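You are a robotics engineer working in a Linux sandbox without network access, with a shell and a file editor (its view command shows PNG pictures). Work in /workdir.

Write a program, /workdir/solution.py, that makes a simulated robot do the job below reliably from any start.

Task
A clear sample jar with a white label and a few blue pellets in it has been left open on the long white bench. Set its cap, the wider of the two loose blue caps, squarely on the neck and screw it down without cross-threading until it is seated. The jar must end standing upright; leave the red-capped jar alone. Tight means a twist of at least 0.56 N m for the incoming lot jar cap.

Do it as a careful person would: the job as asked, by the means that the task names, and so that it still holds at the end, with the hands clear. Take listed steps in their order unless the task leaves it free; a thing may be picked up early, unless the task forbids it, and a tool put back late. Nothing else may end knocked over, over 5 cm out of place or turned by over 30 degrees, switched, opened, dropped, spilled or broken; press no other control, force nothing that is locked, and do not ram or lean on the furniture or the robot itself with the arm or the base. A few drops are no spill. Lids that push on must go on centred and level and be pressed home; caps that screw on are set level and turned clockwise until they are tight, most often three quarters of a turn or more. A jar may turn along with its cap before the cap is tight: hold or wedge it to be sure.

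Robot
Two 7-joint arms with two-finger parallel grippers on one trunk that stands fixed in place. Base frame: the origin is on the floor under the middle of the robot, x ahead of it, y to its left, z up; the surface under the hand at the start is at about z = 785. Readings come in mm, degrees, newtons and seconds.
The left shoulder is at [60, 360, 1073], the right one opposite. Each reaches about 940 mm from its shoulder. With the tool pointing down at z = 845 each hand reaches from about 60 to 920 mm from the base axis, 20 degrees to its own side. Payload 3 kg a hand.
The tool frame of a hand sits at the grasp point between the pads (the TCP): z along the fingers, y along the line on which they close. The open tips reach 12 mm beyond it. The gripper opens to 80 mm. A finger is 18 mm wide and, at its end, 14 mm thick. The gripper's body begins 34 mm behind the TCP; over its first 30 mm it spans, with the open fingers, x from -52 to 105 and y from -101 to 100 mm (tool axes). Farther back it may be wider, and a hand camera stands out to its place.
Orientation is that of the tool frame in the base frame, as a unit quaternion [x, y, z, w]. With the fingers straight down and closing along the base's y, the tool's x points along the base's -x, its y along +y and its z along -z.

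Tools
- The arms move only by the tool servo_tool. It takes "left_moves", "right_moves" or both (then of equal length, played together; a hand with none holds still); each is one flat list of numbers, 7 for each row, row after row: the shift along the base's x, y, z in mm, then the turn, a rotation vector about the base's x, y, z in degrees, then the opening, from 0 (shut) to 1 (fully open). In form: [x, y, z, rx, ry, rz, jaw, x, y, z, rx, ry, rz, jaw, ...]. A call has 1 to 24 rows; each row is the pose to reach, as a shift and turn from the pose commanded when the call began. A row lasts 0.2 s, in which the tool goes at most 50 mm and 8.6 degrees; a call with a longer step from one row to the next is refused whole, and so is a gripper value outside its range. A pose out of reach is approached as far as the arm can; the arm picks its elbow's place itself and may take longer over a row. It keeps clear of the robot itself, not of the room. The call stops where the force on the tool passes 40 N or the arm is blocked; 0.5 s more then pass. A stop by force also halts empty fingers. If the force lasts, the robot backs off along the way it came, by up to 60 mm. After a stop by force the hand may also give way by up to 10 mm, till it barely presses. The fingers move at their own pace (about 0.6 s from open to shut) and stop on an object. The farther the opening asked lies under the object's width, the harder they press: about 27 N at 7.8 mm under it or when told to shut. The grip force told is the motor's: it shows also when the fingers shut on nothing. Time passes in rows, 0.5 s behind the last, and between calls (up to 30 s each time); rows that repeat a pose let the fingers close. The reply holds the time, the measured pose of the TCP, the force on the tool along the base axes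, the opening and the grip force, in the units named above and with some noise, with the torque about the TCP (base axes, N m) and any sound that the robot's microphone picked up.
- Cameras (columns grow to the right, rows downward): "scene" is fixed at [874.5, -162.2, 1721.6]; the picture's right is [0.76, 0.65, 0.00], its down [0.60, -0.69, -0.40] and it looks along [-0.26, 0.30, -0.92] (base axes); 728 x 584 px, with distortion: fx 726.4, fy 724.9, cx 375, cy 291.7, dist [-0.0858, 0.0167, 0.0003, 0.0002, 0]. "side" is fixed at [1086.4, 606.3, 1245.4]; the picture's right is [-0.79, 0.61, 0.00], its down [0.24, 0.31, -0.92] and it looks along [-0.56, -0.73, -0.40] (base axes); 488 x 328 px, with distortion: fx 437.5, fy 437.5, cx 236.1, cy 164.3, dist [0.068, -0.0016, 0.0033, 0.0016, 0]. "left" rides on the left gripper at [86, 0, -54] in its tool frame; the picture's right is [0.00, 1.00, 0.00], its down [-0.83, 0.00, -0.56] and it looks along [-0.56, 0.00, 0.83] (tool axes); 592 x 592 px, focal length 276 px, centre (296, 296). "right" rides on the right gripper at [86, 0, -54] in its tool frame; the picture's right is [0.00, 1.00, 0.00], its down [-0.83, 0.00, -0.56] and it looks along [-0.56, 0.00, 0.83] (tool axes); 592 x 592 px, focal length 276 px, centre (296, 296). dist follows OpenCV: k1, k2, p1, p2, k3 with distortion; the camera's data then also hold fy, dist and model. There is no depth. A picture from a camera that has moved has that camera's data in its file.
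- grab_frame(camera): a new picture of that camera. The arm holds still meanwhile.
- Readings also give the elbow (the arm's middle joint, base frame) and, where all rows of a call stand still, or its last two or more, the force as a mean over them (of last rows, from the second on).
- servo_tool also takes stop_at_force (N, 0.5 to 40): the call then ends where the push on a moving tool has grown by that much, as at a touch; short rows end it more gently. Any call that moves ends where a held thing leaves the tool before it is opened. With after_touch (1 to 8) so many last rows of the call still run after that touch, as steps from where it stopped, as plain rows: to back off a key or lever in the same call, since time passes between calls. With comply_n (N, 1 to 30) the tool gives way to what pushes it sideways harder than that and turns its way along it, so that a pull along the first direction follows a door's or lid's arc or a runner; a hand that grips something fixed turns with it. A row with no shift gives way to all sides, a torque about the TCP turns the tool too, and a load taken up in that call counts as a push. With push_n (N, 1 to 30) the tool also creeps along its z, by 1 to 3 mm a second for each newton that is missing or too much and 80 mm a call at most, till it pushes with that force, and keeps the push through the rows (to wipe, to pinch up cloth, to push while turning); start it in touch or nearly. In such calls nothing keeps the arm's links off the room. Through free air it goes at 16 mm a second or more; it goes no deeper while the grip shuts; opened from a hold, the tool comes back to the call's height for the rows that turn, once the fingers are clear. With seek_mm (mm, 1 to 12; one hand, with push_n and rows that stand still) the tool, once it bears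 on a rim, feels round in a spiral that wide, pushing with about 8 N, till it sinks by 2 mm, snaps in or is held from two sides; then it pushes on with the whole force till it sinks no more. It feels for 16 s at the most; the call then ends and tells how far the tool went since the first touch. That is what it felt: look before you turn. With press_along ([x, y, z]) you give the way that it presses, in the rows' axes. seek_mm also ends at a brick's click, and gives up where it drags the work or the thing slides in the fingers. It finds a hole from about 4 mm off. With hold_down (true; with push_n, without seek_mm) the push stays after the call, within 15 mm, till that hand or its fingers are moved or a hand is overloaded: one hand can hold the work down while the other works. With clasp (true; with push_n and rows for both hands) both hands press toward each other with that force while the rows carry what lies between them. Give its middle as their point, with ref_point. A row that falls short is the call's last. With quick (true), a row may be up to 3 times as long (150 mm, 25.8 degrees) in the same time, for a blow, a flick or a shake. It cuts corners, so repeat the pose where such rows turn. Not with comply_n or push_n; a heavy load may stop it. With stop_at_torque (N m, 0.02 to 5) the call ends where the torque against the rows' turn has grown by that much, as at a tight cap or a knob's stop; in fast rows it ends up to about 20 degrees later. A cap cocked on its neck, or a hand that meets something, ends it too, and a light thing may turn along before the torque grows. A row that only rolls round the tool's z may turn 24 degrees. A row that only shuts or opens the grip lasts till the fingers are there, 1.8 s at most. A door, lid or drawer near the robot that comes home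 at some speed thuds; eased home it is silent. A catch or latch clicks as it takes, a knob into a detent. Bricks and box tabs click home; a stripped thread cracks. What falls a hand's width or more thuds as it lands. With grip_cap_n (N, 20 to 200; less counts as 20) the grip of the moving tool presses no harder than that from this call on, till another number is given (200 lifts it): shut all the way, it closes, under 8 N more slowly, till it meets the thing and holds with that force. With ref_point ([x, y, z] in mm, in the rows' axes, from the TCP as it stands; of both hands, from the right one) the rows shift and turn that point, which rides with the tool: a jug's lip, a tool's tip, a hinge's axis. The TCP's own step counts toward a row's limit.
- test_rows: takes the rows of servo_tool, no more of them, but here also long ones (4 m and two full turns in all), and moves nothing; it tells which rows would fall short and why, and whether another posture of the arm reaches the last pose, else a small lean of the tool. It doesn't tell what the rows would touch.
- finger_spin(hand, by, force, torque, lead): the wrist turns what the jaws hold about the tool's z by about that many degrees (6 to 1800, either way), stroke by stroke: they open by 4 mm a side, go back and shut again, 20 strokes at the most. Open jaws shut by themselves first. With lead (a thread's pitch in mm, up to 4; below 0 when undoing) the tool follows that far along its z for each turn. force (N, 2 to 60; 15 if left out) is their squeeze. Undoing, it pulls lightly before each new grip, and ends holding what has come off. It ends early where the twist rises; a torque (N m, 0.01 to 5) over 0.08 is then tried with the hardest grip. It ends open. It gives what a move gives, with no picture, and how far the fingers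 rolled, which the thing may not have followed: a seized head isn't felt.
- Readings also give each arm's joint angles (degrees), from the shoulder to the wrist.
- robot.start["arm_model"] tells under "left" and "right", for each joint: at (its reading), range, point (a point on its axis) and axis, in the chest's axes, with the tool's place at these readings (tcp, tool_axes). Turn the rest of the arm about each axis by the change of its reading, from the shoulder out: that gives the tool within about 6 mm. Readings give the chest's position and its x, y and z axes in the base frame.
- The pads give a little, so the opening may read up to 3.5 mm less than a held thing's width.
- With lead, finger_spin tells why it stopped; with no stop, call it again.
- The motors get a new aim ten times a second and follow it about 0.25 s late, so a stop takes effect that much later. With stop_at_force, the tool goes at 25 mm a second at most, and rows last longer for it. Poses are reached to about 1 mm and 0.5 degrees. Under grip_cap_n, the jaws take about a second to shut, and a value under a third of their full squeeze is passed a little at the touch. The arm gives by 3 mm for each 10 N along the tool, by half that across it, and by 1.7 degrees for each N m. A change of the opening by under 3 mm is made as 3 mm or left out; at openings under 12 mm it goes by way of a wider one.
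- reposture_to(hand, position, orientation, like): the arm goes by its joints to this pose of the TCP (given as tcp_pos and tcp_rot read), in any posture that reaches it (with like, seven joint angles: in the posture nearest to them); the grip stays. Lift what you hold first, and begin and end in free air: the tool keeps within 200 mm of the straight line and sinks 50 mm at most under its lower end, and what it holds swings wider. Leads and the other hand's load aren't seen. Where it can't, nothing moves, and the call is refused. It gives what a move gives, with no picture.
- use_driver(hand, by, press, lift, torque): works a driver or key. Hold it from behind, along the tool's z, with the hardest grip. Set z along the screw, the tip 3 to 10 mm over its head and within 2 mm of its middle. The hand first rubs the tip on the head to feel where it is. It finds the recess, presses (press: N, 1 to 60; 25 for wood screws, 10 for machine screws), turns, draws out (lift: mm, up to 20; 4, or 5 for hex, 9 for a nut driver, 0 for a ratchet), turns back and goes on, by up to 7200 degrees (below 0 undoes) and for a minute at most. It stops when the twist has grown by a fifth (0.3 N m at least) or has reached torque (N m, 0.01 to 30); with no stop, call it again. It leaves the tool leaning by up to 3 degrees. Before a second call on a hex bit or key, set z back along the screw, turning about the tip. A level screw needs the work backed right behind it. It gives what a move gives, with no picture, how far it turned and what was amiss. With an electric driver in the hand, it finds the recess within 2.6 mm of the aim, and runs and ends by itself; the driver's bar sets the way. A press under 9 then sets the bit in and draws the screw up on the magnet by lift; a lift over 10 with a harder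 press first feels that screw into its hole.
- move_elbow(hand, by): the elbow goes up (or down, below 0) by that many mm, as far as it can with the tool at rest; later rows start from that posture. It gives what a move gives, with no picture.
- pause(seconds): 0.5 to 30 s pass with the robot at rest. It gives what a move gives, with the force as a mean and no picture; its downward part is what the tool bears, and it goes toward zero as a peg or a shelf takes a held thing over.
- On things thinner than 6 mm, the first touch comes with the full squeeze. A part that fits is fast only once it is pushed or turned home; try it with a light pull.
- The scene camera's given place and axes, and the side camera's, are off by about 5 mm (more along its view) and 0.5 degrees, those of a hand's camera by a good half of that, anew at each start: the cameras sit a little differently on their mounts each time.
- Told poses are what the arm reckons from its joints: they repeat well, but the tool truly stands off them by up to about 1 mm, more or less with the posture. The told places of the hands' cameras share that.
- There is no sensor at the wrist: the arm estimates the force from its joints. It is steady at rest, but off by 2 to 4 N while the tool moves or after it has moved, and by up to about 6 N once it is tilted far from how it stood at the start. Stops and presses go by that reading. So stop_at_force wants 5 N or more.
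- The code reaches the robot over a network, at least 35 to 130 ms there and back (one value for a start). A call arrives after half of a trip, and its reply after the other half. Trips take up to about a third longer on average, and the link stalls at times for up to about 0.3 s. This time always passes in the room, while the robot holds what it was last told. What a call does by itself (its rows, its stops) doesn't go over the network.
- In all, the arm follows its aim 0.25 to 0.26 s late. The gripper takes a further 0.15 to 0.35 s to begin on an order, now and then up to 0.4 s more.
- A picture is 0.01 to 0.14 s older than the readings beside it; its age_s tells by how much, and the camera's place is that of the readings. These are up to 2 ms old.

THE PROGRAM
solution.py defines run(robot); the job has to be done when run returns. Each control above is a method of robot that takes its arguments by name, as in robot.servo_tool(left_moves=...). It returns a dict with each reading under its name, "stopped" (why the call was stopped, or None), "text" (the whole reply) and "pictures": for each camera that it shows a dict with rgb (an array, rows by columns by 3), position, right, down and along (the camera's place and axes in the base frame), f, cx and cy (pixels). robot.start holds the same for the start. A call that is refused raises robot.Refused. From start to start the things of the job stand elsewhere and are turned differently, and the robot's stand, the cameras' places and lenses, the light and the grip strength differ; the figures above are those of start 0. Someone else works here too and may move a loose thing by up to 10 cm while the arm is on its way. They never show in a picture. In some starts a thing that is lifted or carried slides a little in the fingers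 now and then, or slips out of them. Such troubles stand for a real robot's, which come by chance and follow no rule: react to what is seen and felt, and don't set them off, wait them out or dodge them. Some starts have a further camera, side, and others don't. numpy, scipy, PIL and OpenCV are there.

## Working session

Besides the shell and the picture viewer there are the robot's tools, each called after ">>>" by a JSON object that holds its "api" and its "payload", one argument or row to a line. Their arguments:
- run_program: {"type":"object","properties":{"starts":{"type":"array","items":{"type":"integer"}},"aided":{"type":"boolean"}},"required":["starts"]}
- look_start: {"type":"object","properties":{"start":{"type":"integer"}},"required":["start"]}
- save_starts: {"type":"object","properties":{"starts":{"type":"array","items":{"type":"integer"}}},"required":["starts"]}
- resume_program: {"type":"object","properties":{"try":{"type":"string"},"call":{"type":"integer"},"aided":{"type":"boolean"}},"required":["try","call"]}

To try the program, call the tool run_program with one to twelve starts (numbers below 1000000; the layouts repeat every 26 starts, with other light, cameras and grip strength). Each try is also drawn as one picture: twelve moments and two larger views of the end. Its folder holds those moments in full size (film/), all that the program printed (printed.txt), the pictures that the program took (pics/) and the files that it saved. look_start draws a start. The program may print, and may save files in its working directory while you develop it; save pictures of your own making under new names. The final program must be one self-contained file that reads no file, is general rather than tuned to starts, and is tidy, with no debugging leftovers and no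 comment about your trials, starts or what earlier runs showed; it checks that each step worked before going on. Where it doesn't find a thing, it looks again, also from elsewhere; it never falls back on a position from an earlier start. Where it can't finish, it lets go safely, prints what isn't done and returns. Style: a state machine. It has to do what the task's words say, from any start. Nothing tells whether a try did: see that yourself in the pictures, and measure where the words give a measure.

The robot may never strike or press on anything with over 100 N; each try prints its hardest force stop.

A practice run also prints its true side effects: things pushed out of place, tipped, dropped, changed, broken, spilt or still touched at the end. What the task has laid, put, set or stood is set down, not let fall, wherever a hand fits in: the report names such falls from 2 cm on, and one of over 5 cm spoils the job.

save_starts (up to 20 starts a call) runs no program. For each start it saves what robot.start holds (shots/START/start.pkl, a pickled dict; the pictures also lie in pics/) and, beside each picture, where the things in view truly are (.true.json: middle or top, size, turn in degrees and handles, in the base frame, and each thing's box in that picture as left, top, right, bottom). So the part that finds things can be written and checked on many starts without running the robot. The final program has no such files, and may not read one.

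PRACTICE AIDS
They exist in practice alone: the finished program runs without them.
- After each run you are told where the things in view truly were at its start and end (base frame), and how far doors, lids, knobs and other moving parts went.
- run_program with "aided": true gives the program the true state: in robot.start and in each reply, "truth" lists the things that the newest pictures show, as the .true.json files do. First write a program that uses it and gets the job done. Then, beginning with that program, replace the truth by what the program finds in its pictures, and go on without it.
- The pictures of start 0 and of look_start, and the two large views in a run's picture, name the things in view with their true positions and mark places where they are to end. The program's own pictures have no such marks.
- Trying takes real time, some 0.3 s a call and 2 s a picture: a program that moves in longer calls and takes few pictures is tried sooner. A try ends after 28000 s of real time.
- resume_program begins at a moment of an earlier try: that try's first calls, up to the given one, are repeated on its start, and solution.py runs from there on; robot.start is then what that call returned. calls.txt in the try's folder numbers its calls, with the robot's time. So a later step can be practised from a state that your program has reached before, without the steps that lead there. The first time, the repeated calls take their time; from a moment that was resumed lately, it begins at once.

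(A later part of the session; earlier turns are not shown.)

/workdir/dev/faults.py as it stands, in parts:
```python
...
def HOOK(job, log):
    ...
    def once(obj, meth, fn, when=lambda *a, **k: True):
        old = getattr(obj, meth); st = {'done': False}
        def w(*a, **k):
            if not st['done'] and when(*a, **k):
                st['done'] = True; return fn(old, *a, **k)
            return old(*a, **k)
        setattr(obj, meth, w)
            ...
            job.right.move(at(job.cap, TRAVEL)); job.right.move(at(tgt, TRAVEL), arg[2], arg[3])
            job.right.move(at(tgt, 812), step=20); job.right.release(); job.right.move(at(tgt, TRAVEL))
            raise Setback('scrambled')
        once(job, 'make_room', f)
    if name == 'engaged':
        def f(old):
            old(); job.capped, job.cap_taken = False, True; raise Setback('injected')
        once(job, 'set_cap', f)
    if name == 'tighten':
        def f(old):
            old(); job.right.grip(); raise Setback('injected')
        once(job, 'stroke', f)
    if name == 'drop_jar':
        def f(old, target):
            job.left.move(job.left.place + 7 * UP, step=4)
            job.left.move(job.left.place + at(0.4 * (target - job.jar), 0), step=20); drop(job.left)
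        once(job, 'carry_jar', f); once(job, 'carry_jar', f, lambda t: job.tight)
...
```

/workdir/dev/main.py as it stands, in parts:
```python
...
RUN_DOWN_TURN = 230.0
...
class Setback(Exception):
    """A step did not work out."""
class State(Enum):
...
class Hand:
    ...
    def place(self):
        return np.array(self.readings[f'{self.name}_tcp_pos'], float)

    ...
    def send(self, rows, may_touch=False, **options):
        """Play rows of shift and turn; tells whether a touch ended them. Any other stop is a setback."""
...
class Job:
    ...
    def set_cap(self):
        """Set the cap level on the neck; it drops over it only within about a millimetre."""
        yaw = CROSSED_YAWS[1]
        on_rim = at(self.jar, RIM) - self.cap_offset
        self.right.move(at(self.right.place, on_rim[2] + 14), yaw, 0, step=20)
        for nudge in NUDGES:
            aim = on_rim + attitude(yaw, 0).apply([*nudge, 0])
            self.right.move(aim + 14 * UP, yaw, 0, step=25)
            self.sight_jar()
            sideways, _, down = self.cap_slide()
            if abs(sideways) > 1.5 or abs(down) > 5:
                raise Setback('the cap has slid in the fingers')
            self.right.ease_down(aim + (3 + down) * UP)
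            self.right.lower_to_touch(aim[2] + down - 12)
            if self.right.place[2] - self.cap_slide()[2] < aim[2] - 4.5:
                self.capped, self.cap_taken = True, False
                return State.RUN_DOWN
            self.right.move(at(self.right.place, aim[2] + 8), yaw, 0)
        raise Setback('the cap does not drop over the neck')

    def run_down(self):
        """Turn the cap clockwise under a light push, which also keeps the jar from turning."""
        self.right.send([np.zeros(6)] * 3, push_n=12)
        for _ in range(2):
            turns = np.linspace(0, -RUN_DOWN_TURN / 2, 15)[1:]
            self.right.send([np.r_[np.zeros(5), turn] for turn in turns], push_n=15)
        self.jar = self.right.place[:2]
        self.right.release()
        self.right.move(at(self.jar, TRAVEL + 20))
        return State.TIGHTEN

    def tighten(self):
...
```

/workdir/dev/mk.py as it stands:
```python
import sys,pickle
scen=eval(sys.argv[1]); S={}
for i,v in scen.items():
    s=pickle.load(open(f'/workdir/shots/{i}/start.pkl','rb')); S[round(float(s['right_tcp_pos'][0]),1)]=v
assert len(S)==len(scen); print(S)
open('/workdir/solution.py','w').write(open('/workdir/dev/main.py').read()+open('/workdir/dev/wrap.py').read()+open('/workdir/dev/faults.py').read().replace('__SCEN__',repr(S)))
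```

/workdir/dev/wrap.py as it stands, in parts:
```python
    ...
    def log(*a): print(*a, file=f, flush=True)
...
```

```bash
cd /workdir && python - <<'EOF'
import glob,re,numpy as np
out=[]
for d in sorted(glob.glob('runs/02[1-9]_*')+glob.glob('runs/03*_*')):
    try: L=open(d+'/log.txt').read().split('\n')
    except FileNotFoundError: continue
    for i,l in enumerate(L):
        if l=='== run_down':
            z=[float(re.search(r'\[(.*?)\]',x)[1].split()[2]) for x in L[i+1:i+4] if 'push_n' in x]
            if len(z)==3: out.append((round(z[0]-z[2],1),d[5:]))
out.sort(); print(len(out)); print(out[:10]); print(out[-5:]); print(np.percentile([o[0] for o in out],[5,25,50,75,95]))
EOF
python - <<'EOF'
import ast,re
src=open('/workdir/dev/main.py').read(); t=ast.parse(src)
names=set()
for n in ast.walk(t):
    if isinstance(n,(ast.FunctionDef,ast.ClassDef)): names.add(n.name)
    if isinstance(n,ast.Name) and isinstance(n.ctx,ast.Store): names.add(n.id)
    if isinstance(n,ast.Attribute) and isinstance(n.ctx,ast.Store): names.add(n.attr)
    if isinstance(n,ast.alias): names.add(n.asname or n.name)
print([n for n in names if len(re.findall(r'\b'+n+r'\b',src))<2])
EOF
```

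```text
43
[(1.7, '029_start17'), (2.0, '021_start49'), (2.1, '021_start50'), (2.1, '025_start5'), (2.1, '034_start18'), (2.2, '021_start44'), (2.2, '030_start204'), (2.3, '021_start43'), (2.3, '025_start7'), (2.3, '030_start205')]
[(2.8, '030_start206'), (2.9, '031_start12'), (3.0, '028_start15'), (3.0, '030_start210'), (3.0, '034_start12')]
[2.1  2.4  2.5  2.65 2.99]
['turn_cap_over', 'return_jar', 'survey', 'make_room', 'pick_cap', 'inspect', 'clear_neck', 'tighten', 'park_cap', 'fetch_jar', 'set_cap', 'run_down', 'centre_jar', 'recover']
```

```bash
cd /workdir && python - <<'EOF'
s=open('dev/main.py').read()
old='''                self.capped, self.cap_taken = True, False
                return State.RUN_DOWN
'''
new='''                return State.RUN_DOWN
'''
assert old in s; s=s.replace(old,new)
old='''        self.right.send([np.zeros(6)] * 3, push_n=12)
        for _ in range(2):
            turns = np.linspace(0, -RUN_DOWN_TURN / 2, 15)[1:]
            self.right.send([np.r_[np.zeros(5), turn] for turn in turns], push_n=15)
        self.jar = self.right.place[:2]
'''
new='''        self.right.send([np.zeros(6)] * 3, push_n=12)
        set_on = self.right.place[2]
        for _ in range(2):
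            turns = np.linspace(0, -RUN_DOWN_TURN / 2, 15)[1:]
            self.right.send([np.r_[np.zeros(5), turn] for turn in turns], push_n=15)
        if set_on - self.right.place[2] < 0.8:
            raise Setback('the cap does not run down the thread')
        self.jar, self.capped, self.cap_taken = self.right.place[:2], True, False
'''
assert old in s; s=s.replace(old,new)
open('dev/main.py','w').write(s)
f=open('dev/faults.py').read()
f=f.replace("    if name == 'tighten':","""    if name == 'no_run':
        def f(old, *a, **k):
            old(*a, **k); raise Setback('injected')
        once(job.right, 'send', f, lambda *a, **k: k.get('push_n') == 15 and job.right.yaw < 60)
    if name == 'tighten':""")
open('dev/faults.py','w').write(f)
EOF
python dev/mk.py "{5:('no_run',), 20:('no_run',)}"
```

```text
{637.4: ('no_run',), 528.2: ('no_run',)}
```

>>> {"api": "run_program", "payload": {
  "starts": [5,20],
  "aided": true
}}

```text
start 5: the program ran to its end; ended at 165 s after 141 calls; force stops 0; side effects: none; picture: runs/036_start5/film.png
truly, at the start (base frame, mm): incoming lot jar middle [828.0, 88.0, 827.0], turned -137.0 degrees; incoming lot jar cap middle [780.0, -100.0, 792.0], turned -90.0 degrees; retain jar cap middle [895.0, -435.0, 856.0], turned -90.0 degrees
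truly, at the end (base frame, mm): incoming lot jar middle [829.0, 85.0, 827.0], turned -151.0 degrees; incoming lot jar cap middle [829.0, 85.0, 866.0], turned -12.0 degrees; test block middle [1025.0, 200.0, 791.0], turned 60.0 degrees; test block middle [1025.0, 140.0, 791.0], turned 78.0 degrees; test bar middle [950.0, 506.0, 831.0], turned -90.0 degrees; test block middle [1025.0, 80.0, 791.0], turned 96.0 degrees; retain jar cap middle [895.0, -435.0, 856.0], turned -90.0 degrees; test bar middle [950.0, 540.0, 831.0], turned -90.0 degrees; retain jar middle [895.0, -435.0, 822.0], turned -90.0 degrees; plain bar rack middle [950.0, 540.0, 800.0], turned -90.0 degrees; test plaque middle [1110.0, 180.0, 787.0], turned -75.0 degrees; hardness tester middle [1133.0, 355.0, 935.0], turned -90.0 degrees; test bar middle [950.0, 574.0, 831.0], turned -90.0 degrees; gauge top drawer middle [807.0, -30.0, 666.0], slid to 0.0 (shut 0.0, open 410.0); test plaque middle [1110.0, 100.0, 787.0], turned -75.0 degrees; sample cup middle [1070.0, -10.0, 821.0], turned -90.0 degrees
truly, parts that move: hardness tester power switch turns from 0 (shut) to 24 (open) degrees: -0 at the start, -0 to -0 on the way, -0 at the end; hardness tester knob slides from 0 (shut) to 28 (open) mm: -0 at the start, -0 to -0 on the way, -0 at the end; gauge top drawer slides from 0 (shut) to 410 (open) mm: 0 at the start, 0 to 0 on the way, 0 at the end; gloss meter button slides from 0 (shut) to 4 (open) mm: -0 at the start, -0 to -0 on the way, -0 at the end; colour meter power switch turns from 0 (shut) to 24 (open) degrees: -0 at the start, -0 to -0 on the way, -0 at the end; colour meter start button slides from 0 (shut) to 4 (open) mm: -0 at the start, -0 to -0 on the way, -0 at the end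; colour meter calibrate button slides from 0 (shut) to 4 (open) mm: -0 at the start, -0 to -0 on the way, -0 at the end
SCENARIO no_run []
RUN_DOWN: injected
Done: the cap is tight and the jar stands upright in its place.

start 20: the program ran to its end; ended at 154 s after 135 calls; force stops 0; side effects: none; picture: runs/036_start20/film.png
truly, at the start (base frame, mm): incoming lot jar middle [832.0, -60.0, 827.0], turned 84.0 degrees; incoming lot jar cap middle [780.0, -150.0, 792.0], turned -90.0 degrees
truly, at the end (base frame, mm): incoming lot jar middle [832.0, -60.0, 827.0], turned 83.0 degrees; incoming lot jar cap middle [832.0, -60.0, 866.0], turned 4.0 degrees; test block middle [1025.0, 90.0, 791.0], turned 78.0 degrees; test block middle [1025.0, 150.0, 791.0], turned 60.0 degrees; test block middle [1025.0, 30.0, 791.0], turned 96.0 degrees; gauge top drawer middle [807.0, -80.0, 666.0], slid to 0.0 (shut 0.0, open 410.0); gloss meter button middle [980.0, -170.0, 859.0], slid to -0.0 (shut 0.0, open 4.0); sample cup middle [1070.0, -60.0, 821.0], turned -90.0 degrees; test plaque middle [1110.0, 130.0, 787.0], turned -75.0 degrees; gloss meter middle [980.0, -170.0, 820.0], turned -90.0 degrees; test plaque middle [1110.0, 50.0, 787.0], turned -75.0 degrees; retain jar cap middle [895.0, -485.0, 856.0], turned -90.0 degrees; retain jar middle [895.0, -485.0, 822.0], turned -90.0 degrees; test bar middle [950.0, 456.0, 831.0], turned -90.0 degrees; hardness tester middle [1133.0, 305.0, 935.0], turned -90.0 degrees; colour meter power switch middle [1005.0, -283.0, 829.0], turned to -0.0 degrees (shut 0.0, open 24.0)
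truly, parts that move: gauge top drawer slides from 0 (shut) to 410 (open) mm: 0 at the start, 0 to 0 on the way, 0 at the end; hardness tester power switch turns from 0 (shut) to 24 (open) degrees: -0 at the start, -0 to -0 on the way, -0 at the end; gloss meter button slides from 0 (shut) to 4 (open) mm: -0 at the start, -0 to -0 on the way, -0 at the end; hardness tester knob slides from 0 (shut) to 28 (open) mm: -0 at the start, -0 to -0 on the way, -0 at the end; gauge third drawer slides from 0 (shut) to 410 (open) mm: 0 at the start, 0 to 0 on the way, 0 at the end; colour meter power switch turns from 0 (shut) to 24 (open) degrees: -0 at the start, -0 to -0 on the way, -0 at the end; colour meter start button slides from 0 (shut) to 4 (open) mm: -0 at the start, -0 to -0 on the way, -0 at the end; colour meter calibrate button slides from 0 (shut) to 4 (open) mm: -0 at the start, -0 to -0 on the way, -0 at the end
SCENARIO no_run []
RUN_DOWN: injected
Done: the cap is tight and the jar stands upright in its place.
```

```bash
cd /workdir && cp dev/main.py solution.py && python -m py_compile solution.py && awk 'length>120' solution.py; grep -n "open(\|pickle\|truth\|import os\|trial\|earlier" solution.py; md5sum solution.py
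```

```text
a12b4bb017543984d9899bf2264c0f7c  solution.py
```

>>> {"api": "run_program", "payload": {
  "starts": [1000,1001,1002,1003,1004,1005,1006,1007,1008,1009,1010,1011]
}}

```text
start 1000: the program ran to its end; ended at 142 s after 118 calls; force stops 0; side effects: none; picture: runs/037_start1000/film.png
truly, at the start (base frame, mm): incoming lot jar middle [876.0, 61.0, 827.0], turned -30.0 degrees; incoming lot jar cap middle [780.0, -150.0, 792.0], turned -90.0 degrees; gloss meter button middle [980.0, -170.0, 859.0], slid to -0.0 (shut 0.0, open 4.0); retain jar cap middle [895.0, -485.0, 856.0], turned -90.0 degrees; gloss meter middle [980.0, -170.0, 820.0], turned -90.0 degrees
truly, at the end (base frame, mm): incoming lot jar middle [877.0, 59.0, 827.0], turned -47.0 degrees; incoming lot jar cap middle [877.0, 59.0, 866.0], turned 2.0 degrees; test block middle [1025.0, 150.0, 791.0], turned 60.0 degrees; test block middle [1025.0, 90.0, 791.0], turned 78.0 degrees; test block middle [1025.0, 30.0, 791.0], turned 96.0 degrees; retain jar cap middle [895.0, -485.0, 856.0], turned -90.0 degrees; test plaque middle [1110.0, 130.0, 787.0], turned -75.0 degrees; hardness tester middle [1133.0, 305.0, 935.0], turned -90.0 degrees; retain jar middle [895.0, -485.0, 822.0], turned -90.0 degrees; test plaque middle [1110.0, 50.0, 787.0], turned -75.0 degrees; gauge top drawer middle [807.0, -80.0, 666.0], slid to 0.0 (shut 0.0, open 410.0); gloss meter button middle [980.0, -170.0, 859.0], slid to -0.0 (shut 0.0, open 4.0); sample cup middle [1070.0, -60.0, 821.0], turned -90.0 degrees; colour meter power switch middle [1005.0, -283.0, 829.0], turned to -0.0 degrees (shut 0.0, open 24.0); gloss meter middle [980.0, -170.0, 820.0],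 turned -90.0 degrees; colour meter start button middle [1006.0, -426.0, 830.0], slid to -0.0 (shut 0.0, open 4.0)
truly, parts that move: gloss meter button slides from 0 (shut) to 4 (open) mm: -0 at the start, -0 to -0 on the way, -0 at the end; hardness tester knob slides from 0 (shut) to 28 (open) mm: -0 at the start, -0 to -0 on the way, -0 at the end; gauge top drawer slides from 0 (shut) to 410 (open) mm: 0 at the start, 0 to 0 on the way, 0 at the end; colour meter power switch turns from 0 (shut) to 24 (open) degrees: -0 at the start, -0 to -0 on the way, -0 at the end; colour meter start button slides from 0 (shut) to 4 (open) mm: -0 at the start, -0 to -0 on the way, -0 at the end; colour meter calibrate button slides from 0 (shut) to 4 (open) mm: -0 at the start, -0 to -0 on the way, -0 at the end
Done: the cap is tight and the jar stands upright in its place.

start 1001: the program ran to its end; ended at 127 s after 109 calls; force stops 0; side effects: none; picture: runs/037_start1001/film.png
truly, at the start (base frame, mm): incoming lot jar middle [772.0, 127.0, 827.0], turned 123.0 degrees; incoming lot jar cap middle [780.0, -50.0, 792.0], turned -90.0 degrees; retain jar cap middle [895.0, -385.0, 856.0], turned -90.0 degrees
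truly, at the end (base frame, mm): incoming lot jar middle [772.0, 128.0, 827.0], turned 120.0 degrees; incoming lot jar cap middle [772.0, 128.0, 866.0], turned -1.0 degrees; retain jar cap middle [895.0, -385.0, 856.0], turned -90.0 degrees; test block middle [1025.0, 250.0, 791.0], turned 60.0 degrees; retain jar middle [895.0, -385.0, 822.0], turned -90.0 degrees; test block middle [1025.0, 190.0, 791.0], turned 78.0 degrees; test block middle [1025.0, 130.0, 791.0], turned 96.0 degrees; gauge top drawer middle [807.0, 20.0, 666.0], slid to 0.0 (shut 0.0, open 410.0); plain bar rack middle [950.0, 590.0, 800.0], turned -90.0 degrees; moulded cap middle [930.0, -450.0, 794.0], turned -90.0 degrees; test plaque middle [1110.0, 230.0, 787.0], turned -75.0 degrees; colour meter start button middle [1006.0, -326.0, 830.0], slid to -0.0 (shut 0.0, open 4.0); hardness tester middle [1133.0, 405.0, 935.0], turned -90.0 degrees; test plaque middle [1110.0, 150.0, 787.0], turned -75.0 degrees; colour meter power switch middle [1005.0, -183.0, 829.0], turned to -0.0 degrees (shut 0.0, open 24.0); sample cup middle [1070.0, 40.0, 821.0], turned -90.0 degrees
truly, parts that move: hardness tester power switch turns from 0 (shut) to 24 (open) degrees: -0 at the start, -0 to -0 on the way, -0 at the end; gauge top drawer slides from 0 (shut) to 410 (open) mm: 0 at the start, 0 to 0 on the way, 0 at the end; hardness tester knob slides from 0 (shut) to 28 (open) mm: -0 at the start, -0 to -0 on the way, -0 at the end; gloss meter button slides from 0 (shut) to 4 (open) mm: -0 at the start, -0 to -0 on the way, -0 at the end; colour meter power switch turns from 0 (shut) to 24 (open) degrees: -0 at the start, -0 to -0 on the way, -0 at the end; colour meter start button slides from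 0 (shut) to 4 (open) mm: -0 at the start, -0 to -0 on the way, -0 at the end; colour meter calibrate button slides from 0 (shut) to 4 (open) mm: -0 at the start, -0 to -0 on the way, -0 at the end; tag printer power switch turns from 0 (shut) to 24 (open) degrees: -0 at the start, -0 to -0 on the way, -0 at the end
Done: the cap is tight and the jar stands upright in its place.

start 1002: the program ran to its end; ended at 144 s after 115 calls; force stops 0; side effects: none; picture: runs/037_start1002/film.png
truly, at the start (base frame, mm): incoming lot jar middle [839.0, 161.0, 827.0], turned -108.0 degrees; incoming lot jar cap middle [780.0, -100.0, 792.0], turned -90.0 degrees
truly, at the end (base frame, mm): incoming lot jar middle [840.0, 161.0, 827.0], turned -120.0 degrees; incoming lot jar cap middle [840.0, 161.0, 866.0], turned -11.0 degrees; test bar middle [950.0, 506.0, 831.0], turned -90.0 degrees; test bar middle [950.0, 540.0, 831.0], turned -90.0 degrees; plain bar rack middle [950.0, 540.0, 800.0], turned -90.0 degrees; test block middle [1025.0, 200.0, 791.0], turned 60.0 degrees; test bar middle [950.0, 574.0, 831.0], turned -90.0 degrees; test block middle [1025.0, 140.0, 791.0], turned 78.0 degrees; retain jar cap middle [895.0, -435.0, 856.0], turned -90.0 degrees; hardness tester middle [1133.0, 355.0, 935.0], turned -90.0 degrees; retain jar middle [895.0, -435.0, 822.0], turned -90.0 degrees; test block middle [1025.0, 80.0, 791.0], turned 96.0 degrees; test plaque middle [1110.0, 180.0, 787.0], turned -75.0 degrees; notched bar middle [950.0, 679.0, 831.0], turned -90.0 degrees; test plaque middle [1110.0, 100.0, 787.0], turned -75.0 degrees; moulded cap middle [930.0, -500.0, 794.0], turned -90.0 degrees
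truly, parts that move: hardness tester power switch turns from 0 (shut) to 24 (open) degrees: -0 at the start, -0 to -0 on the way, -0 at the end; hardness tester knob slides from 0 (shut) to 28 (open) mm: -0 at the start, -0 to -0 on the way, -0 at the end; thickness gauge power switch turns from 0 (shut) to 24 (open) degrees: -0 at the start, -0 to -0 on the way, -0 at the end; gauge plunger slides from 0 (shut) to 40 (open) mm: 39.9 at the start, 39.9 to 39.9 on the way, 39.9 at the end; specimen drawer slides from 0 (shut) to 410 (open) mm: 0 at the start, 0 to 0 on the way, 0 at the end; gloss meter button slides from 0 (shut) to 4 (open) mm: -0 at the start, -0 to -0 on the way, -0 at the end; gauge top drawer slides from 0 (shut) to 410 (open) mm: 0 at the start, 0 to 0 on the way, 0 at the end; colour meter power switch turns from 0 (shut) to 24 (open) degrees: -0 at the start, -0 to -0 on the way, -0 at the end
Done: the cap is tight and the jar stands upright in its place.

start 1003: the program ran to its end; ended at 139 s after 116 calls; force stops 0; side effects: none; picture: runs/037_start1003/film.png
truly, at the start (base frame, mm): incoming lot jar middle [819.0, 32.0, 827.0], turned 77.0 degrees; incoming lot jar cap middle [780.0, -150.0, 792.0], turned -90.0 degrees
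truly, at the end (base frame, mm): incoming lot jar middle [818.0, 35.0, 827.0], turned 60.0 degrees; incoming lot jar cap middle [818.0, 35.0, 866.0], turned -6.0 degrees; test block middle [1025.0, 150.0, 791.0], turned 60.0 degrees; test block middle [1025.0, 90.0, 791.0], turned 78.0 degrees; test bar middle [950.0, 456.0, 831.0], turned -90.0 degrees; test block middle [1025.0, 30.0, 791.0], turned 96.0 degrees; retain jar cap middle [895.0, -485.0, 856.0], turned -90.0 degrees; plain bar rack middle [950.0, 490.0, 800.0], turned -90.0 degrees; test plaque middle [1110.0, 130.0, 787.0], turned -75.0 degrees; retain jar middle [895.0, -485.0, 822.0], turned -90.0 degrees; hardness tester middle [1133.0, 305.0, 935.0], turned -90.0 degrees; gauge top drawer middle [807.0, -80.0, 666.0], slid to 0.0 (shut 0.0, open 410.0); test plaque middle [1110.0, 50.0, 787.0], turned -75.0 degrees; gloss meter button middle [980.0, -170.0, 859.0], slid to -0.0 (shut 0.0, open 4.0); sample cup middle [1070.0, -60.0, 821.0], turned -90.0 degrees; colour meter power switch middle [1005.0, -283.0, 829.0], turned to -0.0 degrees (shut 0.0, open 24.0)
truly, parts that move: hardness tester power switch turns from 0 (shut) to 24 (open) degrees: -0 at the start, -0 to -0 on the way, -0 at the end; hardness tester knob slides from 0 (shut) to 28 (open) mm: -0 at the start, -0 to -0 on the way, -0 at the end; gauge top drawer slides from 0 (shut) to 410 (open) mm: 0 at the start, 0 to 0 on the way, 0 at the end; gloss meter button slides from 0 (shut) to 4 (open) mm: -0 at the start, -0 to -0 on the way, -0 at the end; colour meter power switch turns from 0 (shut) to 24 (open) degrees: -0 at the start, -0 to -0 on the way, -0 at the end; colour meter start button slides from 0 (shut) to 4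 (open) mm: -0 at the start, -0 to -0 on the way, -0 at the end; colour meter calibrate button slides from 0 (shut) to 4 (open) mm: -0 at the start, -0 to -0 on the way, -0 at the end
Done: the cap is tight and the jar stands upright in its place.

start 1004: the program ran to its end; ended at 149 s after 124 calls; force stops 0; side effects: none; picture: runs/037_start1004/film.png
truly, at the start (base frame, mm): incoming lot jar middle [827.0, 83.0, 827.0], turned 79.0 degrees
truly, at the end (base frame, mm): incoming lot jar middle [829.0, 81.0, 827.0], turned 57.0 degrees; incoming lot jar cap middle [829.0, 81.0, 866.0], turned -22.0 degrees; test block middle [1075.0, 200.0, 791.0], turned 60.0 degrees; test block middle [1075.0, 140.0, 791.0], turned 78.0 degrees; hardness tester power switch middle [1130.0, 309.0, 974.0], turned to -0.0 degrees (shut 0.0, open 24.0); test block middle [1075.0, 80.0, 791.0], turned 96.0 degrees; retain jar cap middle [945.0, -435.0, 856.0], turned -90.0 degrees; plain bar rack middle [1000.0, 540.0, 800.0], turned -90.0 degrees; hardness tester knob middle [1150.0, 370.0, 966.0], slid to -0.0 (shut 0.0, open 28.0); gauge top drawer middle [857.0, -30.0, 666.0], slid to 0.0 (shut 0.0, open 410.0); retain jar middle [945.0, -435.0, 822.0], turned -90.0 degrees; test plaque middle [1160.0, 180.0, 787.0], turned -75.0 degrees; hardness tester middle [1183.0, 355.0, 935.0], turned -90.0 degrees; test plaque middle [1160.0, 100.0, 787.0], turned -75.0 degrees; sample cup middle [1120.0, -10.0, 821.0], turned -90.0 degrees
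truly, parts that move: hardness tester power switch turns from 0 (shut) to 24 (open) degrees: -0 at the start, -0 to -0 on the way, -0 at the end; hardness tester knob slides from 0 (shut) to 28 (open) mm: -0 at the start, -0 to -0 on the way, -0 at the end; gauge top drawer slides from 0 (shut) to 410 (open) mm: 0 at the start, 0 to 0 on the way, 0 at the end; gloss meter button slides from 0 (shut) to 4 (open) mm: -0 at the start, -0 to -0 on the way, -0 at the end; colour meter power switch turns from 0 (shut) to 24 (open) degrees: -0 at the start, -0 to -0 on the way, -0 at the end; colour meter start button slides from 0 (shut) to 4 (open) mm: -0 at the start, -0 to -0 on the way, -0 at the end; gauge third drawer slides from 0 (shut) to 410 (open) mm: 0 at the start, 0 to 0 on the way, 0 at the end; colour meter calibrate button slides from 0 (shut) to 4 (open) mm: -0 at the start, -0 to -0 on the way, -0 at the end
Done: the cap is tight and the jar stands upright in its place.

start 1005: the program ran to its end; ended at 144 s after 120 calls; force stops 0; side effects: none; picture: runs/037_start1005/film.png
truly, at the start (base frame, mm): incoming lot jar middle [822.0, 21.0, 827.0], turned -170.0 degrees
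truly, at the end (base frame, mm): incoming lot jar middle [823.0, 21.0, 827.0], turned -180.0 degrees; incoming lot jar cap middle [823.0, 21.0, 866.0], turned -12.0 degrees; test block middle [1075.0, 150.0, 791.0], turned 60.0 degrees; test block middle [1075.0, 90.0, 791.0], turned 78.0 degrees; test bar middle [1000.0, 456.0, 831.0], turned -90.0 degrees; test block middle [1075.0, 30.0, 791.0], turned 96.0 degrees; gauge top drawer middle [857.0, -80.0, 666.0], slid to 0.0 (shut 0.0, open 410.0); test bar middle [1000.0, 490.0, 831.0], turned -90.0 degrees; plain bar rack middle [1000.0, 490.0, 800.0], turned -90.0 degrees; retain jar cap middle [945.0, -485.0, 856.0], turned -90.0 degrees; test plaque middle [1160.0, 130.0, 787.0], turned -75.0 degrees; test bar middle [1000.0, 524.0, 831.0], turned -90.0 degrees; retain jar middle [945.0, -485.0, 822.0], turned -90.0 degrees; test plaque middle [1160.0, 50.0, 787.0], turned -75.0 degrees; sample cup middle [1120.0, -60.0, 821.0], turned -90.0 degrees; gloss meter button middle [1030.0, -170.0, 859.0], slid to -0.0 (shut 0.0, open 4.0)
truly, parts that move: hardness tester power switch turns from 0 (shut) to 24 (open) degrees: -0 at the start, -0 to -0 on the way, -0 at the end; gauge top drawer slides from 0 (shut) to 410 (open) mm: 0 at the start, 0 to 0 on the way, 0 at the end; hardness tester knob slides from 0 (shut) to 28 (open) mm: -0 at the start, -0 to -0 on the way, -0 at the end; gloss meter button slides from 0 (shut) to 4 (open) mm: -0 at the start, -0 to -0 on the way, -0 at the end; colour meter power switch turns from 0 (shut) to 24 (open) degrees: -0 at the start, -0 to -0 on the way, -0 at the end; colour meter start button slides from 0 (shut) to 4 (open) mm: -0 at the start, -0 to -0 on the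 way, -0 at the end; colour meter calibrate button slides from 0 (shut) to 4 (open) mm: -0 at the start, -0 to -0 on the way, -0 at the end
Done: the cap is tight and the jar stands upright in its place.

start 1006: the program ran to its end; ended at 127 s after 108 calls; force stops 0; side effects: none; picture: runs/037_start1006/film.png
truly, at the start (base frame, mm): incoming lot jar middle [841.0, 102.0, 827.0], turned -112.0 degrees; incoming lot jar cap middle [780.0, -50.0, 792.0], turned -90.0 degrees; retain jar cap middle [895.0, -385.0, 856.0], turned -90.0 degrees
truly, at the end (base frame, mm): incoming lot jar middle [840.0, 102.0, 827.0], turned -120.0 degrees; incoming lot jar cap middle [840.0, 102.0, 866.0], turned -6.0 degrees; test block middle [1025.0, 250.0, 791.0], turned 60.0 degrees; test block middle [1025.0, 190.0, 791.0], turned 78.0 degrees; test block middle [1025.0, 130.0, 791.0], turned 96.0 degrees; retain jar cap middle [895.0, -385.0, 856.0], turned -90.0 degrees; retain jar middle [895.0, -385.0, 822.0], turned -90.0 degrees; hardness tester knob middle [1100.0, 420.0, 966.0], slid to -0.0 (shut 0.0, open 28.0); test plaque middle [1110.0, 230.0, 787.0], turned -75.0 degrees; gauge top drawer middle [807.0, 20.0, 666.0], slid to 0.0 (shut 0.0, open 410.0); test plaque middle [1110.0, 150.0, 787.0], turned -75.0 degrees; hardness tester middle [1133.0, 405.0, 935.0], turned -90.0 degrees; sample cup middle [1070.0, 40.0, 821.0], turned -90.0 degrees; plain bar rack middle [950.0, 590.0, 800.0], turned -90.0 degrees; gloss meter button middle [980.0, -70.0, 859.0], slid to -0.0 (shut 0.0, open 4.0); moulded cap middle [930.0, -450.0, 794.0], turned -90.0 degrees
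truly, parts that move: hardness tester power switch turns from 0 (shut) to 24 (open) degrees: -0 at the start, -0 to -0 on the way, -0 at the end; hardness tester knob slides from 0 (shut) to 28 (open) mm: -0 at the start, -0 to -0 on the way, -0 at the end; gauge top drawer slides from 0 (shut) to 410 (open) mm: 0 at the start, 0 to 0 on the way, 0 at the end; gloss meter button slides from 0 (shut) to 4 (open) mm: -0 at the start, -0 to -0 on the way, -0 at the end; colour meter power switch turns from 0 (shut) to 24 (open) degrees: -0 at the start, -0 to -0 on the way, -0 at the end; colour meter start button slides from 0 (shut) to 4 (open) mm: -0 at the start, -0 to -0 on the way, -0 at the end; colour meter calibrate button slides from 0 (shut) to 4 (open) mm: -0 at the start, -0 to -0 on the way, -0 at the end
Done: the cap is tight and the jar stands upright in its place.

start 1007: the program ran to its end; ended at 135 s after 107 calls; force stops 0; side effects: none; picture: runs/037_start1007/film.png
truly, at the start (base frame, mm): incoming lot jar middle [796.0, 74.0, 827.0], turned 55.0 degrees; incoming lot jar cap middle [730.0, -150.0, 792.0], turned -90.0 degrees; retain jar cap middle [845.0, -485.0, 856.0], turned -90.0 degrees; gloss meter button middle [930.0, -170.0, 859.0], slid to -0.0 (shut 0.0, open 4.0)
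truly, at the end (base frame, mm): incoming lot jar middle [798.0, 73.0, 827.0], turned 52.0 degrees; incoming lot jar cap middle [798.0, 73.0, 866.0], turned 2.0 degrees; test block middle [975.0, 150.0, 791.0], turned 60.0 degrees; test bar middle [900.0, 456.0, 831.0], turned -90.0 degrees; test block middle [975.0, 90.0, 791.0], turned 78.0 degrees; test bar middle [900.0, 490.0, 831.0], turned -90.0 degrees; plain bar rack middle [900.0, 490.0, 800.0], turned -90.0 degrees; retain jar cap middle [845.0, -485.0, 856.0], turned -90.0 degrees; test bar middle [900.0, 524.0, 831.0], turned -90.0 degrees; test block middle [975.0, 30.0, 791.0], turned 96.0 degrees; retain jar middle [845.0, -485.0, 822.0], turned -90.0 degrees; hardness tester middle [1083.0, 305.0, 935.0], turned -90.0 degrees; test plaque middle [1060.0, 130.0, 787.0], turned -75.0 degrees; gloss meter button middle [930.0, -170.0, 859.0], slid to -0.0 (shut 0.0, open 4.0); colour meter power switch middle [955.0, -283.0, 829.0], turned to -0.0 degrees (shut 0.0, open 24.0); gloss meter middle [930.0, -170.0, 820.0], turned -90.0 degrees
truly, parts that move: gloss meter button slides from 0 (shut) to 4 (open) mm: -0 at the start, -0 to -0 on the way, -0 at the end; hardness tester power switch turns from 0 (shut) to 24 (open) degrees: -0 at the start, -0 to -0 on the way, -0 at the end; hardness tester knob slides from 0 (shut) to 28 (open) mm: -0 at the start, -0 to -0 on the way, -0 at the end; gauge top drawer slides from 0 (shut) to 410 (open) mm: 0 at the start, 0 to 0 on the way, 0 at the end; colour meter power switch turns from 0 (shut) to 24 (open) degrees: -0 at the start, -0 to -0 on the way, -0 at the end; colour meter start button slides from 0 (shut) to 4 (open) mm: -0 at the start, -0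 to -0 on the way, -0 at the end; colour meter calibrate button slides from 0 (shut) to 4 (open) mm: -0 at the start, -0 to -0 on the way, -0 at the end
Done: the cap is tight and the jar stands upright in its place.

start 1008: the program ran to its end; ended at 140 s after 118 calls; force stops 0; side effects: none; picture: runs/037_start1008/film.png
truly, at the start (base frame, mm): incoming lot jar middle [832.0, -60.0, 827.0], turned 84.0 degrees
truly, at the end (base frame, mm): incoming lot jar middle [833.0, -59.0, 827.0], turned 75.0 degrees; incoming lot jar cap middle [833.0, -59.0, 866.0], turned -3.0 degrees; test block middle [1025.0, 90.0, 791.0], turned 78.0 degrees; test block middle [1025.0, 150.0, 791.0], turned 60.0 degrees; test block middle [1025.0, 30.0, 791.0], turned 96.0 degrees; gauge top drawer middle [807.0, -80.0, 666.0], slid to 0.0 (shut 0.0, open 410.0); hardness tester power switch middle [1080.0, 259.0, 974.0], turned to -0.0 degrees (shut 0.0, open 24.0); gloss meter button middle [980.0, -170.0, 859.0], slid to -0.0 (shut 0.0, open 4.0); sample cup middle [1070.0, -60.0, 821.0], turned -90.0 degrees; test plaque middle [1110.0, 130.0, 787.0], turned -75.0 degrees; gloss meter middle [980.0, -170.0, 820.0], turned -90.0 degrees; test plaque middle [1110.0, 50.0, 787.0], turned -75.0 degrees; retain jar cap middle [895.0, -485.0, 856.0], turned -90.0 degrees; retain jar middle [895.0, -485.0, 822.0], turned -90.0 degrees; hardness tester knob middle [1100.0, 320.0, 966.0], slid to -0.0 (shut 0.0, open 28.0); test bar middle [950.0, 456.0, 831.0], turned -90.0 degrees
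truly, parts that move: gauge top drawer slides from 0 (shut) to 410 (open) mm: 0 at the start, 0 to 0 on the way, 0 at the end; hardness tester power switch turns from 0 (shut) to 24 (open) degrees: -0 at the start, -0 to -0 on the way, -0 at the end; gloss meter button slides from 0 (shut) to 4 (open) mm: -0 at the start, -0 to -0 on the way, -0 at the end; hardness tester knob slides from 0 (shut) to 28 (open) mm: -0 at the start, -0 to -0 on the way, -0 at the end; colour meter power switch turns from 0 (shut) to 24 (open) degrees: -0 at the start, -0 to -0 on the way, -0 at the end; colour meter start button slides from 0 (shut) to 4 (open) mm: -0 at the start, -0 to -0 on the way, -0 at the end; colour meter calibrate button slides from 0 (shut) to 4 (open) mm: -0 at the start, -0 to -0 on the way, -0 at the end
Done: the cap is tight and the jar stands upright in its place.

start 1009: the program ran to its end; ended at 132 s after 110 calls; force stops 1, the hardest at 40 N; side effects: none; picture: runs/037_start1009/film.png
truly, at the start (base frame, mm): incoming lot jar middle [808.0, 42.0, 827.0], turned -158.0 degrees; incoming lot jar cap middle [730.0, -150.0, 792.0], turned -90.0 degrees; retain jar cap middle [845.0, -485.0, 856.0], turned -90.0 degrees
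truly, at the end (base frame, mm): incoming lot jar middle [806.0, 44.0, 827.0], turned -164.0 degrees; incoming lot jar cap middle [806.0, 44.0, 866.0], turned -1.0 degrees; test block middle [975.0, 150.0, 791.0], turned 60.0 degrees; test block middle [975.0, 90.0, 791.0], turned 78.0 degrees; test bar middle [900.0, 456.0, 831.0], turned -90.0 degrees; test block middle [975.0, 30.0, 791.0], turned 96.0 degrees; retain jar cap middle [845.0, -485.0, 856.0], turned -90.0 degrees; test bar middle [900.0, 490.0, 831.0], turned -90.0 degrees; test plaque middle [1060.0, 130.0, 787.0], turned -75.0 degrees; plain bar rack middle [900.0, 490.0, 800.0], turned -90.0 degrees; retain jar middle [845.0, -485.0, 822.0], turned -90.0 degrees; hardness tester middle [1083.0, 305.0, 935.0], turned -90.0 degrees; gloss meter button middle [930.0, -170.0, 859.0], slid to -0.0 (shut 0.0, open 4.0); test plaque middle [1060.0, 50.0, 787.0], turned -75.0 degrees; colour meter power switch middle [955.0, -283.0, 829.0], turned to -0.0 degrees (shut 0.0, open 24.0); gloss meter middle [930.0, -170.0, 820.0], turned -90.0 degrees
truly, parts that move: hardness tester power switch turns from 0 (shut) to 24 (open) degrees: -0 at the start, -0 to -0 on the way, -0 at the end; hardness tester knob slides from 0 (shut) to 28 (open) mm: -0 at the start, -0 to -0 on the way, -0 at the end; gauge top drawer slides from 0 (shut) to 410 (open) mm: 0 at the start, 0 to 0 on the way, 0 at the end; gloss meter button slides from 0 (shut) to 4 (open) mm: -0 at the start, -0 to -0 on the way, -0 at the end; colour meter power switch turns from 0 (shut) to 24 (open) degrees: -0 at the start, -0 to -0 on the way, -0 at the end; colour meter start button slides from 0 (shut) to 4 (open) mm: -0 at the start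, -0 to -0 on the way, -0 at the end; colour meter calibrate button slides from 0 (shut) to 4 (open) mm: -0 at the start, -0 to -0 on the way, -0 at the end
Done: the cap is tight and the jar stands upright in its place.

start 1010: the program ran to its end; ended at 132 s after 122 calls; force stops 0; side effects: none; picture: runs/037_start1010/film.png
truly, at the start (base frame, mm): incoming lot jar middle [920.0, 107.0, 827.0], turned -50.0 degrees; incoming lot jar cap middle [830.0, -100.0, 792.0], turned -90.0 degrees; retain jar cap middle [945.0, -435.0, 856.0], turned -90.0 degrees
truly, at the end (base frame, mm): incoming lot jar middle [920.0, 106.0, 827.0], turned -58.0 degrees; incoming lot jar cap middle [920.0, 106.0, 866.0], turned 29.0 degrees; test block middle [1075.0, 200.0, 791.0], turned 60.0 degrees; test block middle [1075.0, 140.0, 791.0], turned 78.0 degrees; test block middle [1075.0, 80.0, 791.0], turned 96.0 degrees; gauge top drawer middle [857.0, -30.0, 666.0], slid to 0.0 (shut 0.0, open 410.0); retain jar cap middle [945.0, -435.0, 856.0], turned -90.0 degrees; test plaque middle [1160.0, 180.0, 787.0], turned -75.0 degrees; retain jar middle [945.0, -435.0, 822.0], turned -90.0 degrees; test plaque middle [1160.0, 100.0, 787.0], turned -75.0 degrees; hardness tester middle [1183.0, 355.0, 935.0], turned -90.0 degrees; sample cup middle [1120.0, -10.0, 821.0], turned -90.0 degrees; gloss meter button middle [1030.0, -120.0, 859.0], slid to -0.0 (shut 0.0, open 4.0); gloss meter middle [1030.0, -120.0, 820.0], turned -90.0 degrees
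truly, parts that move: hardness tester power switch turns from 0 (shut) to 24 (open) degrees: -0 at the start, -0 to -0 on the way, -0 at the end; gauge top drawer slides from 0 (shut) to 410 (open) mm: 0 at the start, 0 to 0 on the way, 0 at the end; hardness tester knob slides from 0 (shut) to 28 (open) mm: -0 at the start, -0 to -0 on the way, -0 at the end; gloss meter button slides from 0 (shut) to 4 (open) mm: -0 at the start, -0 to -0 on the way, -0 at the end; colour meter power switch turns from 0 (shut) to 24 (open) degrees: -0 at the start, -0 to -0 on the way, -0 at the end; colour meter start button slides from 0 (shut) to 4 (open) mm: -0 at the start, -0 to -0 on the way, -0 at the end; colour meter calibrate button slides from 0 (shut) to 4 (open) mm: -0 at the start, -0 to -0 on the way, -0 at the end
Done: the cap is tight and the jar stands upright in its place.

start 1011: the program ran to its end; ended at 127 s after 109 calls; force stops 0; side effects: none; picture: runs/037_start1011/film.png
truly, at the start (base frame, mm): incoming lot jar middle [823.0, 27.0, 827.0], turned 92.0 degrees; hardness tester power switch middle [1030.0, 309.0, 974.0], turned to -0.0 degrees (shut 0.0, open 24.0); incoming lot jar cap middle [730.0, -100.0, 792.0], turned -90.0 degrees; retain jar cap middle [845.0, -435.0, 856.0], turned -90.0 degrees
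truly, at the end (base frame, mm): incoming lot jar middle [822.0, 25.0, 827.0], turned 90.0 degrees; incoming lot jar cap middle [822.0, 25.0, 866.0], turned -1.0 degrees; test block middle [975.0, 200.0, 791.0], turned 60.0 degrees; test block middle [975.0, 140.0, 791.0], turned 78.0 degrees; test block middle [975.0, 80.0, 791.0], turned 96.0 degrees; retain jar cap middle [845.0, -435.0, 856.0], turned -90.0 degrees; test plaque middle [1060.0, 180.0, 787.0], turned -75.0 degrees; retain jar middle [845.0, -435.0, 822.0], turned -90.0 degrees; test plaque middle [1060.0, 100.0, 787.0], turned -75.0 degrees; sample cup middle [1020.0, -10.0, 821.0], turned -90.0 degrees; hardness tester middle [1083.0, 355.0, 935.0], turned -90.0 degrees; gloss meter button middle [930.0, -120.0, 859.0], slid to -0.0 (shut 0.0, open 4.0); gloss meter middle [930.0, -120.0, 820.0], turned -90.0 degrees; colour meter power switch middle [955.0, -233.0, 829.0], turned to -0.0 degrees (shut 0.0, open 24.0); colour meter start button middle [956.0, -376.0, 830.0], slid to -0.0 (shut 0.0, open 4.0); moulded cap middle [880.0, -500.0, 794.0], turned -90.0 degrees
truly, parts that move: hardness tester power switch turns from 0 (shut) to 24 (open) degrees: -0 at the start, -0 to -0 on the way, -0 at the end; hardness tester knob slides from 0 (shut) to 28 (open) mm: -0 at the start, -0 to -0 on the way, -0 at the end; gauge top drawer slides from 0 (shut) to 410 (open) mm: 0 at the start, 0 to 0 on the way, 0 at the end; gloss meter button slides from 0 (shut) to 4 (open) mm: -0 at the start, -0 to -0 on the way, -0 at the end; colour meter power switch turns from 0 (shut) to 24 (open) degrees: -0 at the start, -0 to -0 on the way, -0 at the end; colour meter start button slides from 0 (shut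) to 4 (open) mm: -0 at the start, -0 to -0 on the way, -0 at the end; colour meter calibrate button slides from 0 (shut) to 4 (open) mm: -0 at the start, -0 to -0 on the way, -0 at the end
Done: the cap is tight and the jar stands upright in its place.
```

```bash
cd /workdir && ls runs/037_start1009 runs/037_start1009/pics | head -70; cat runs/037_start1009/calls.txt | cut -c1-200 | sed -n 1,115p | paste - - - | column -t | cut -c1-170
```

```text
runs/037_start1009:
calls.txt
film
film.png
pics
printed.txt
solution.py

runs/037_start1009/pics:
000_left.json
000_left.png
000_right.json
000_right.png
000_scene.json
000_scene.png
000_side.json
000_side.png
001_scene.json
001_scene.png
004_left.json
004_left.png
008_right.json
008_right.png
011_right.json
011_right.png
012_left.json
012_left.png
014_right.json
014_right.png
024_left.json
024_left.png
027_left.json
027_left.png
030_left.json
030_left.png
044_left.json
044_left.png
046_left.json
046_left.png
059_right.json
059_right.png
060_left.json
060_left.png
062_right.json
062_right.png
064_right.json
064_right.png
068_right.json
068_right.png
072_left.json
072_left.png
073_right.json
073_right.png
079_right.json
079_right.png
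092_left.json
092_left.png
094_left.json
094_left.png
129_left.json
129_left.png
130_left.json
130_left.pngbash: column: command not found
```

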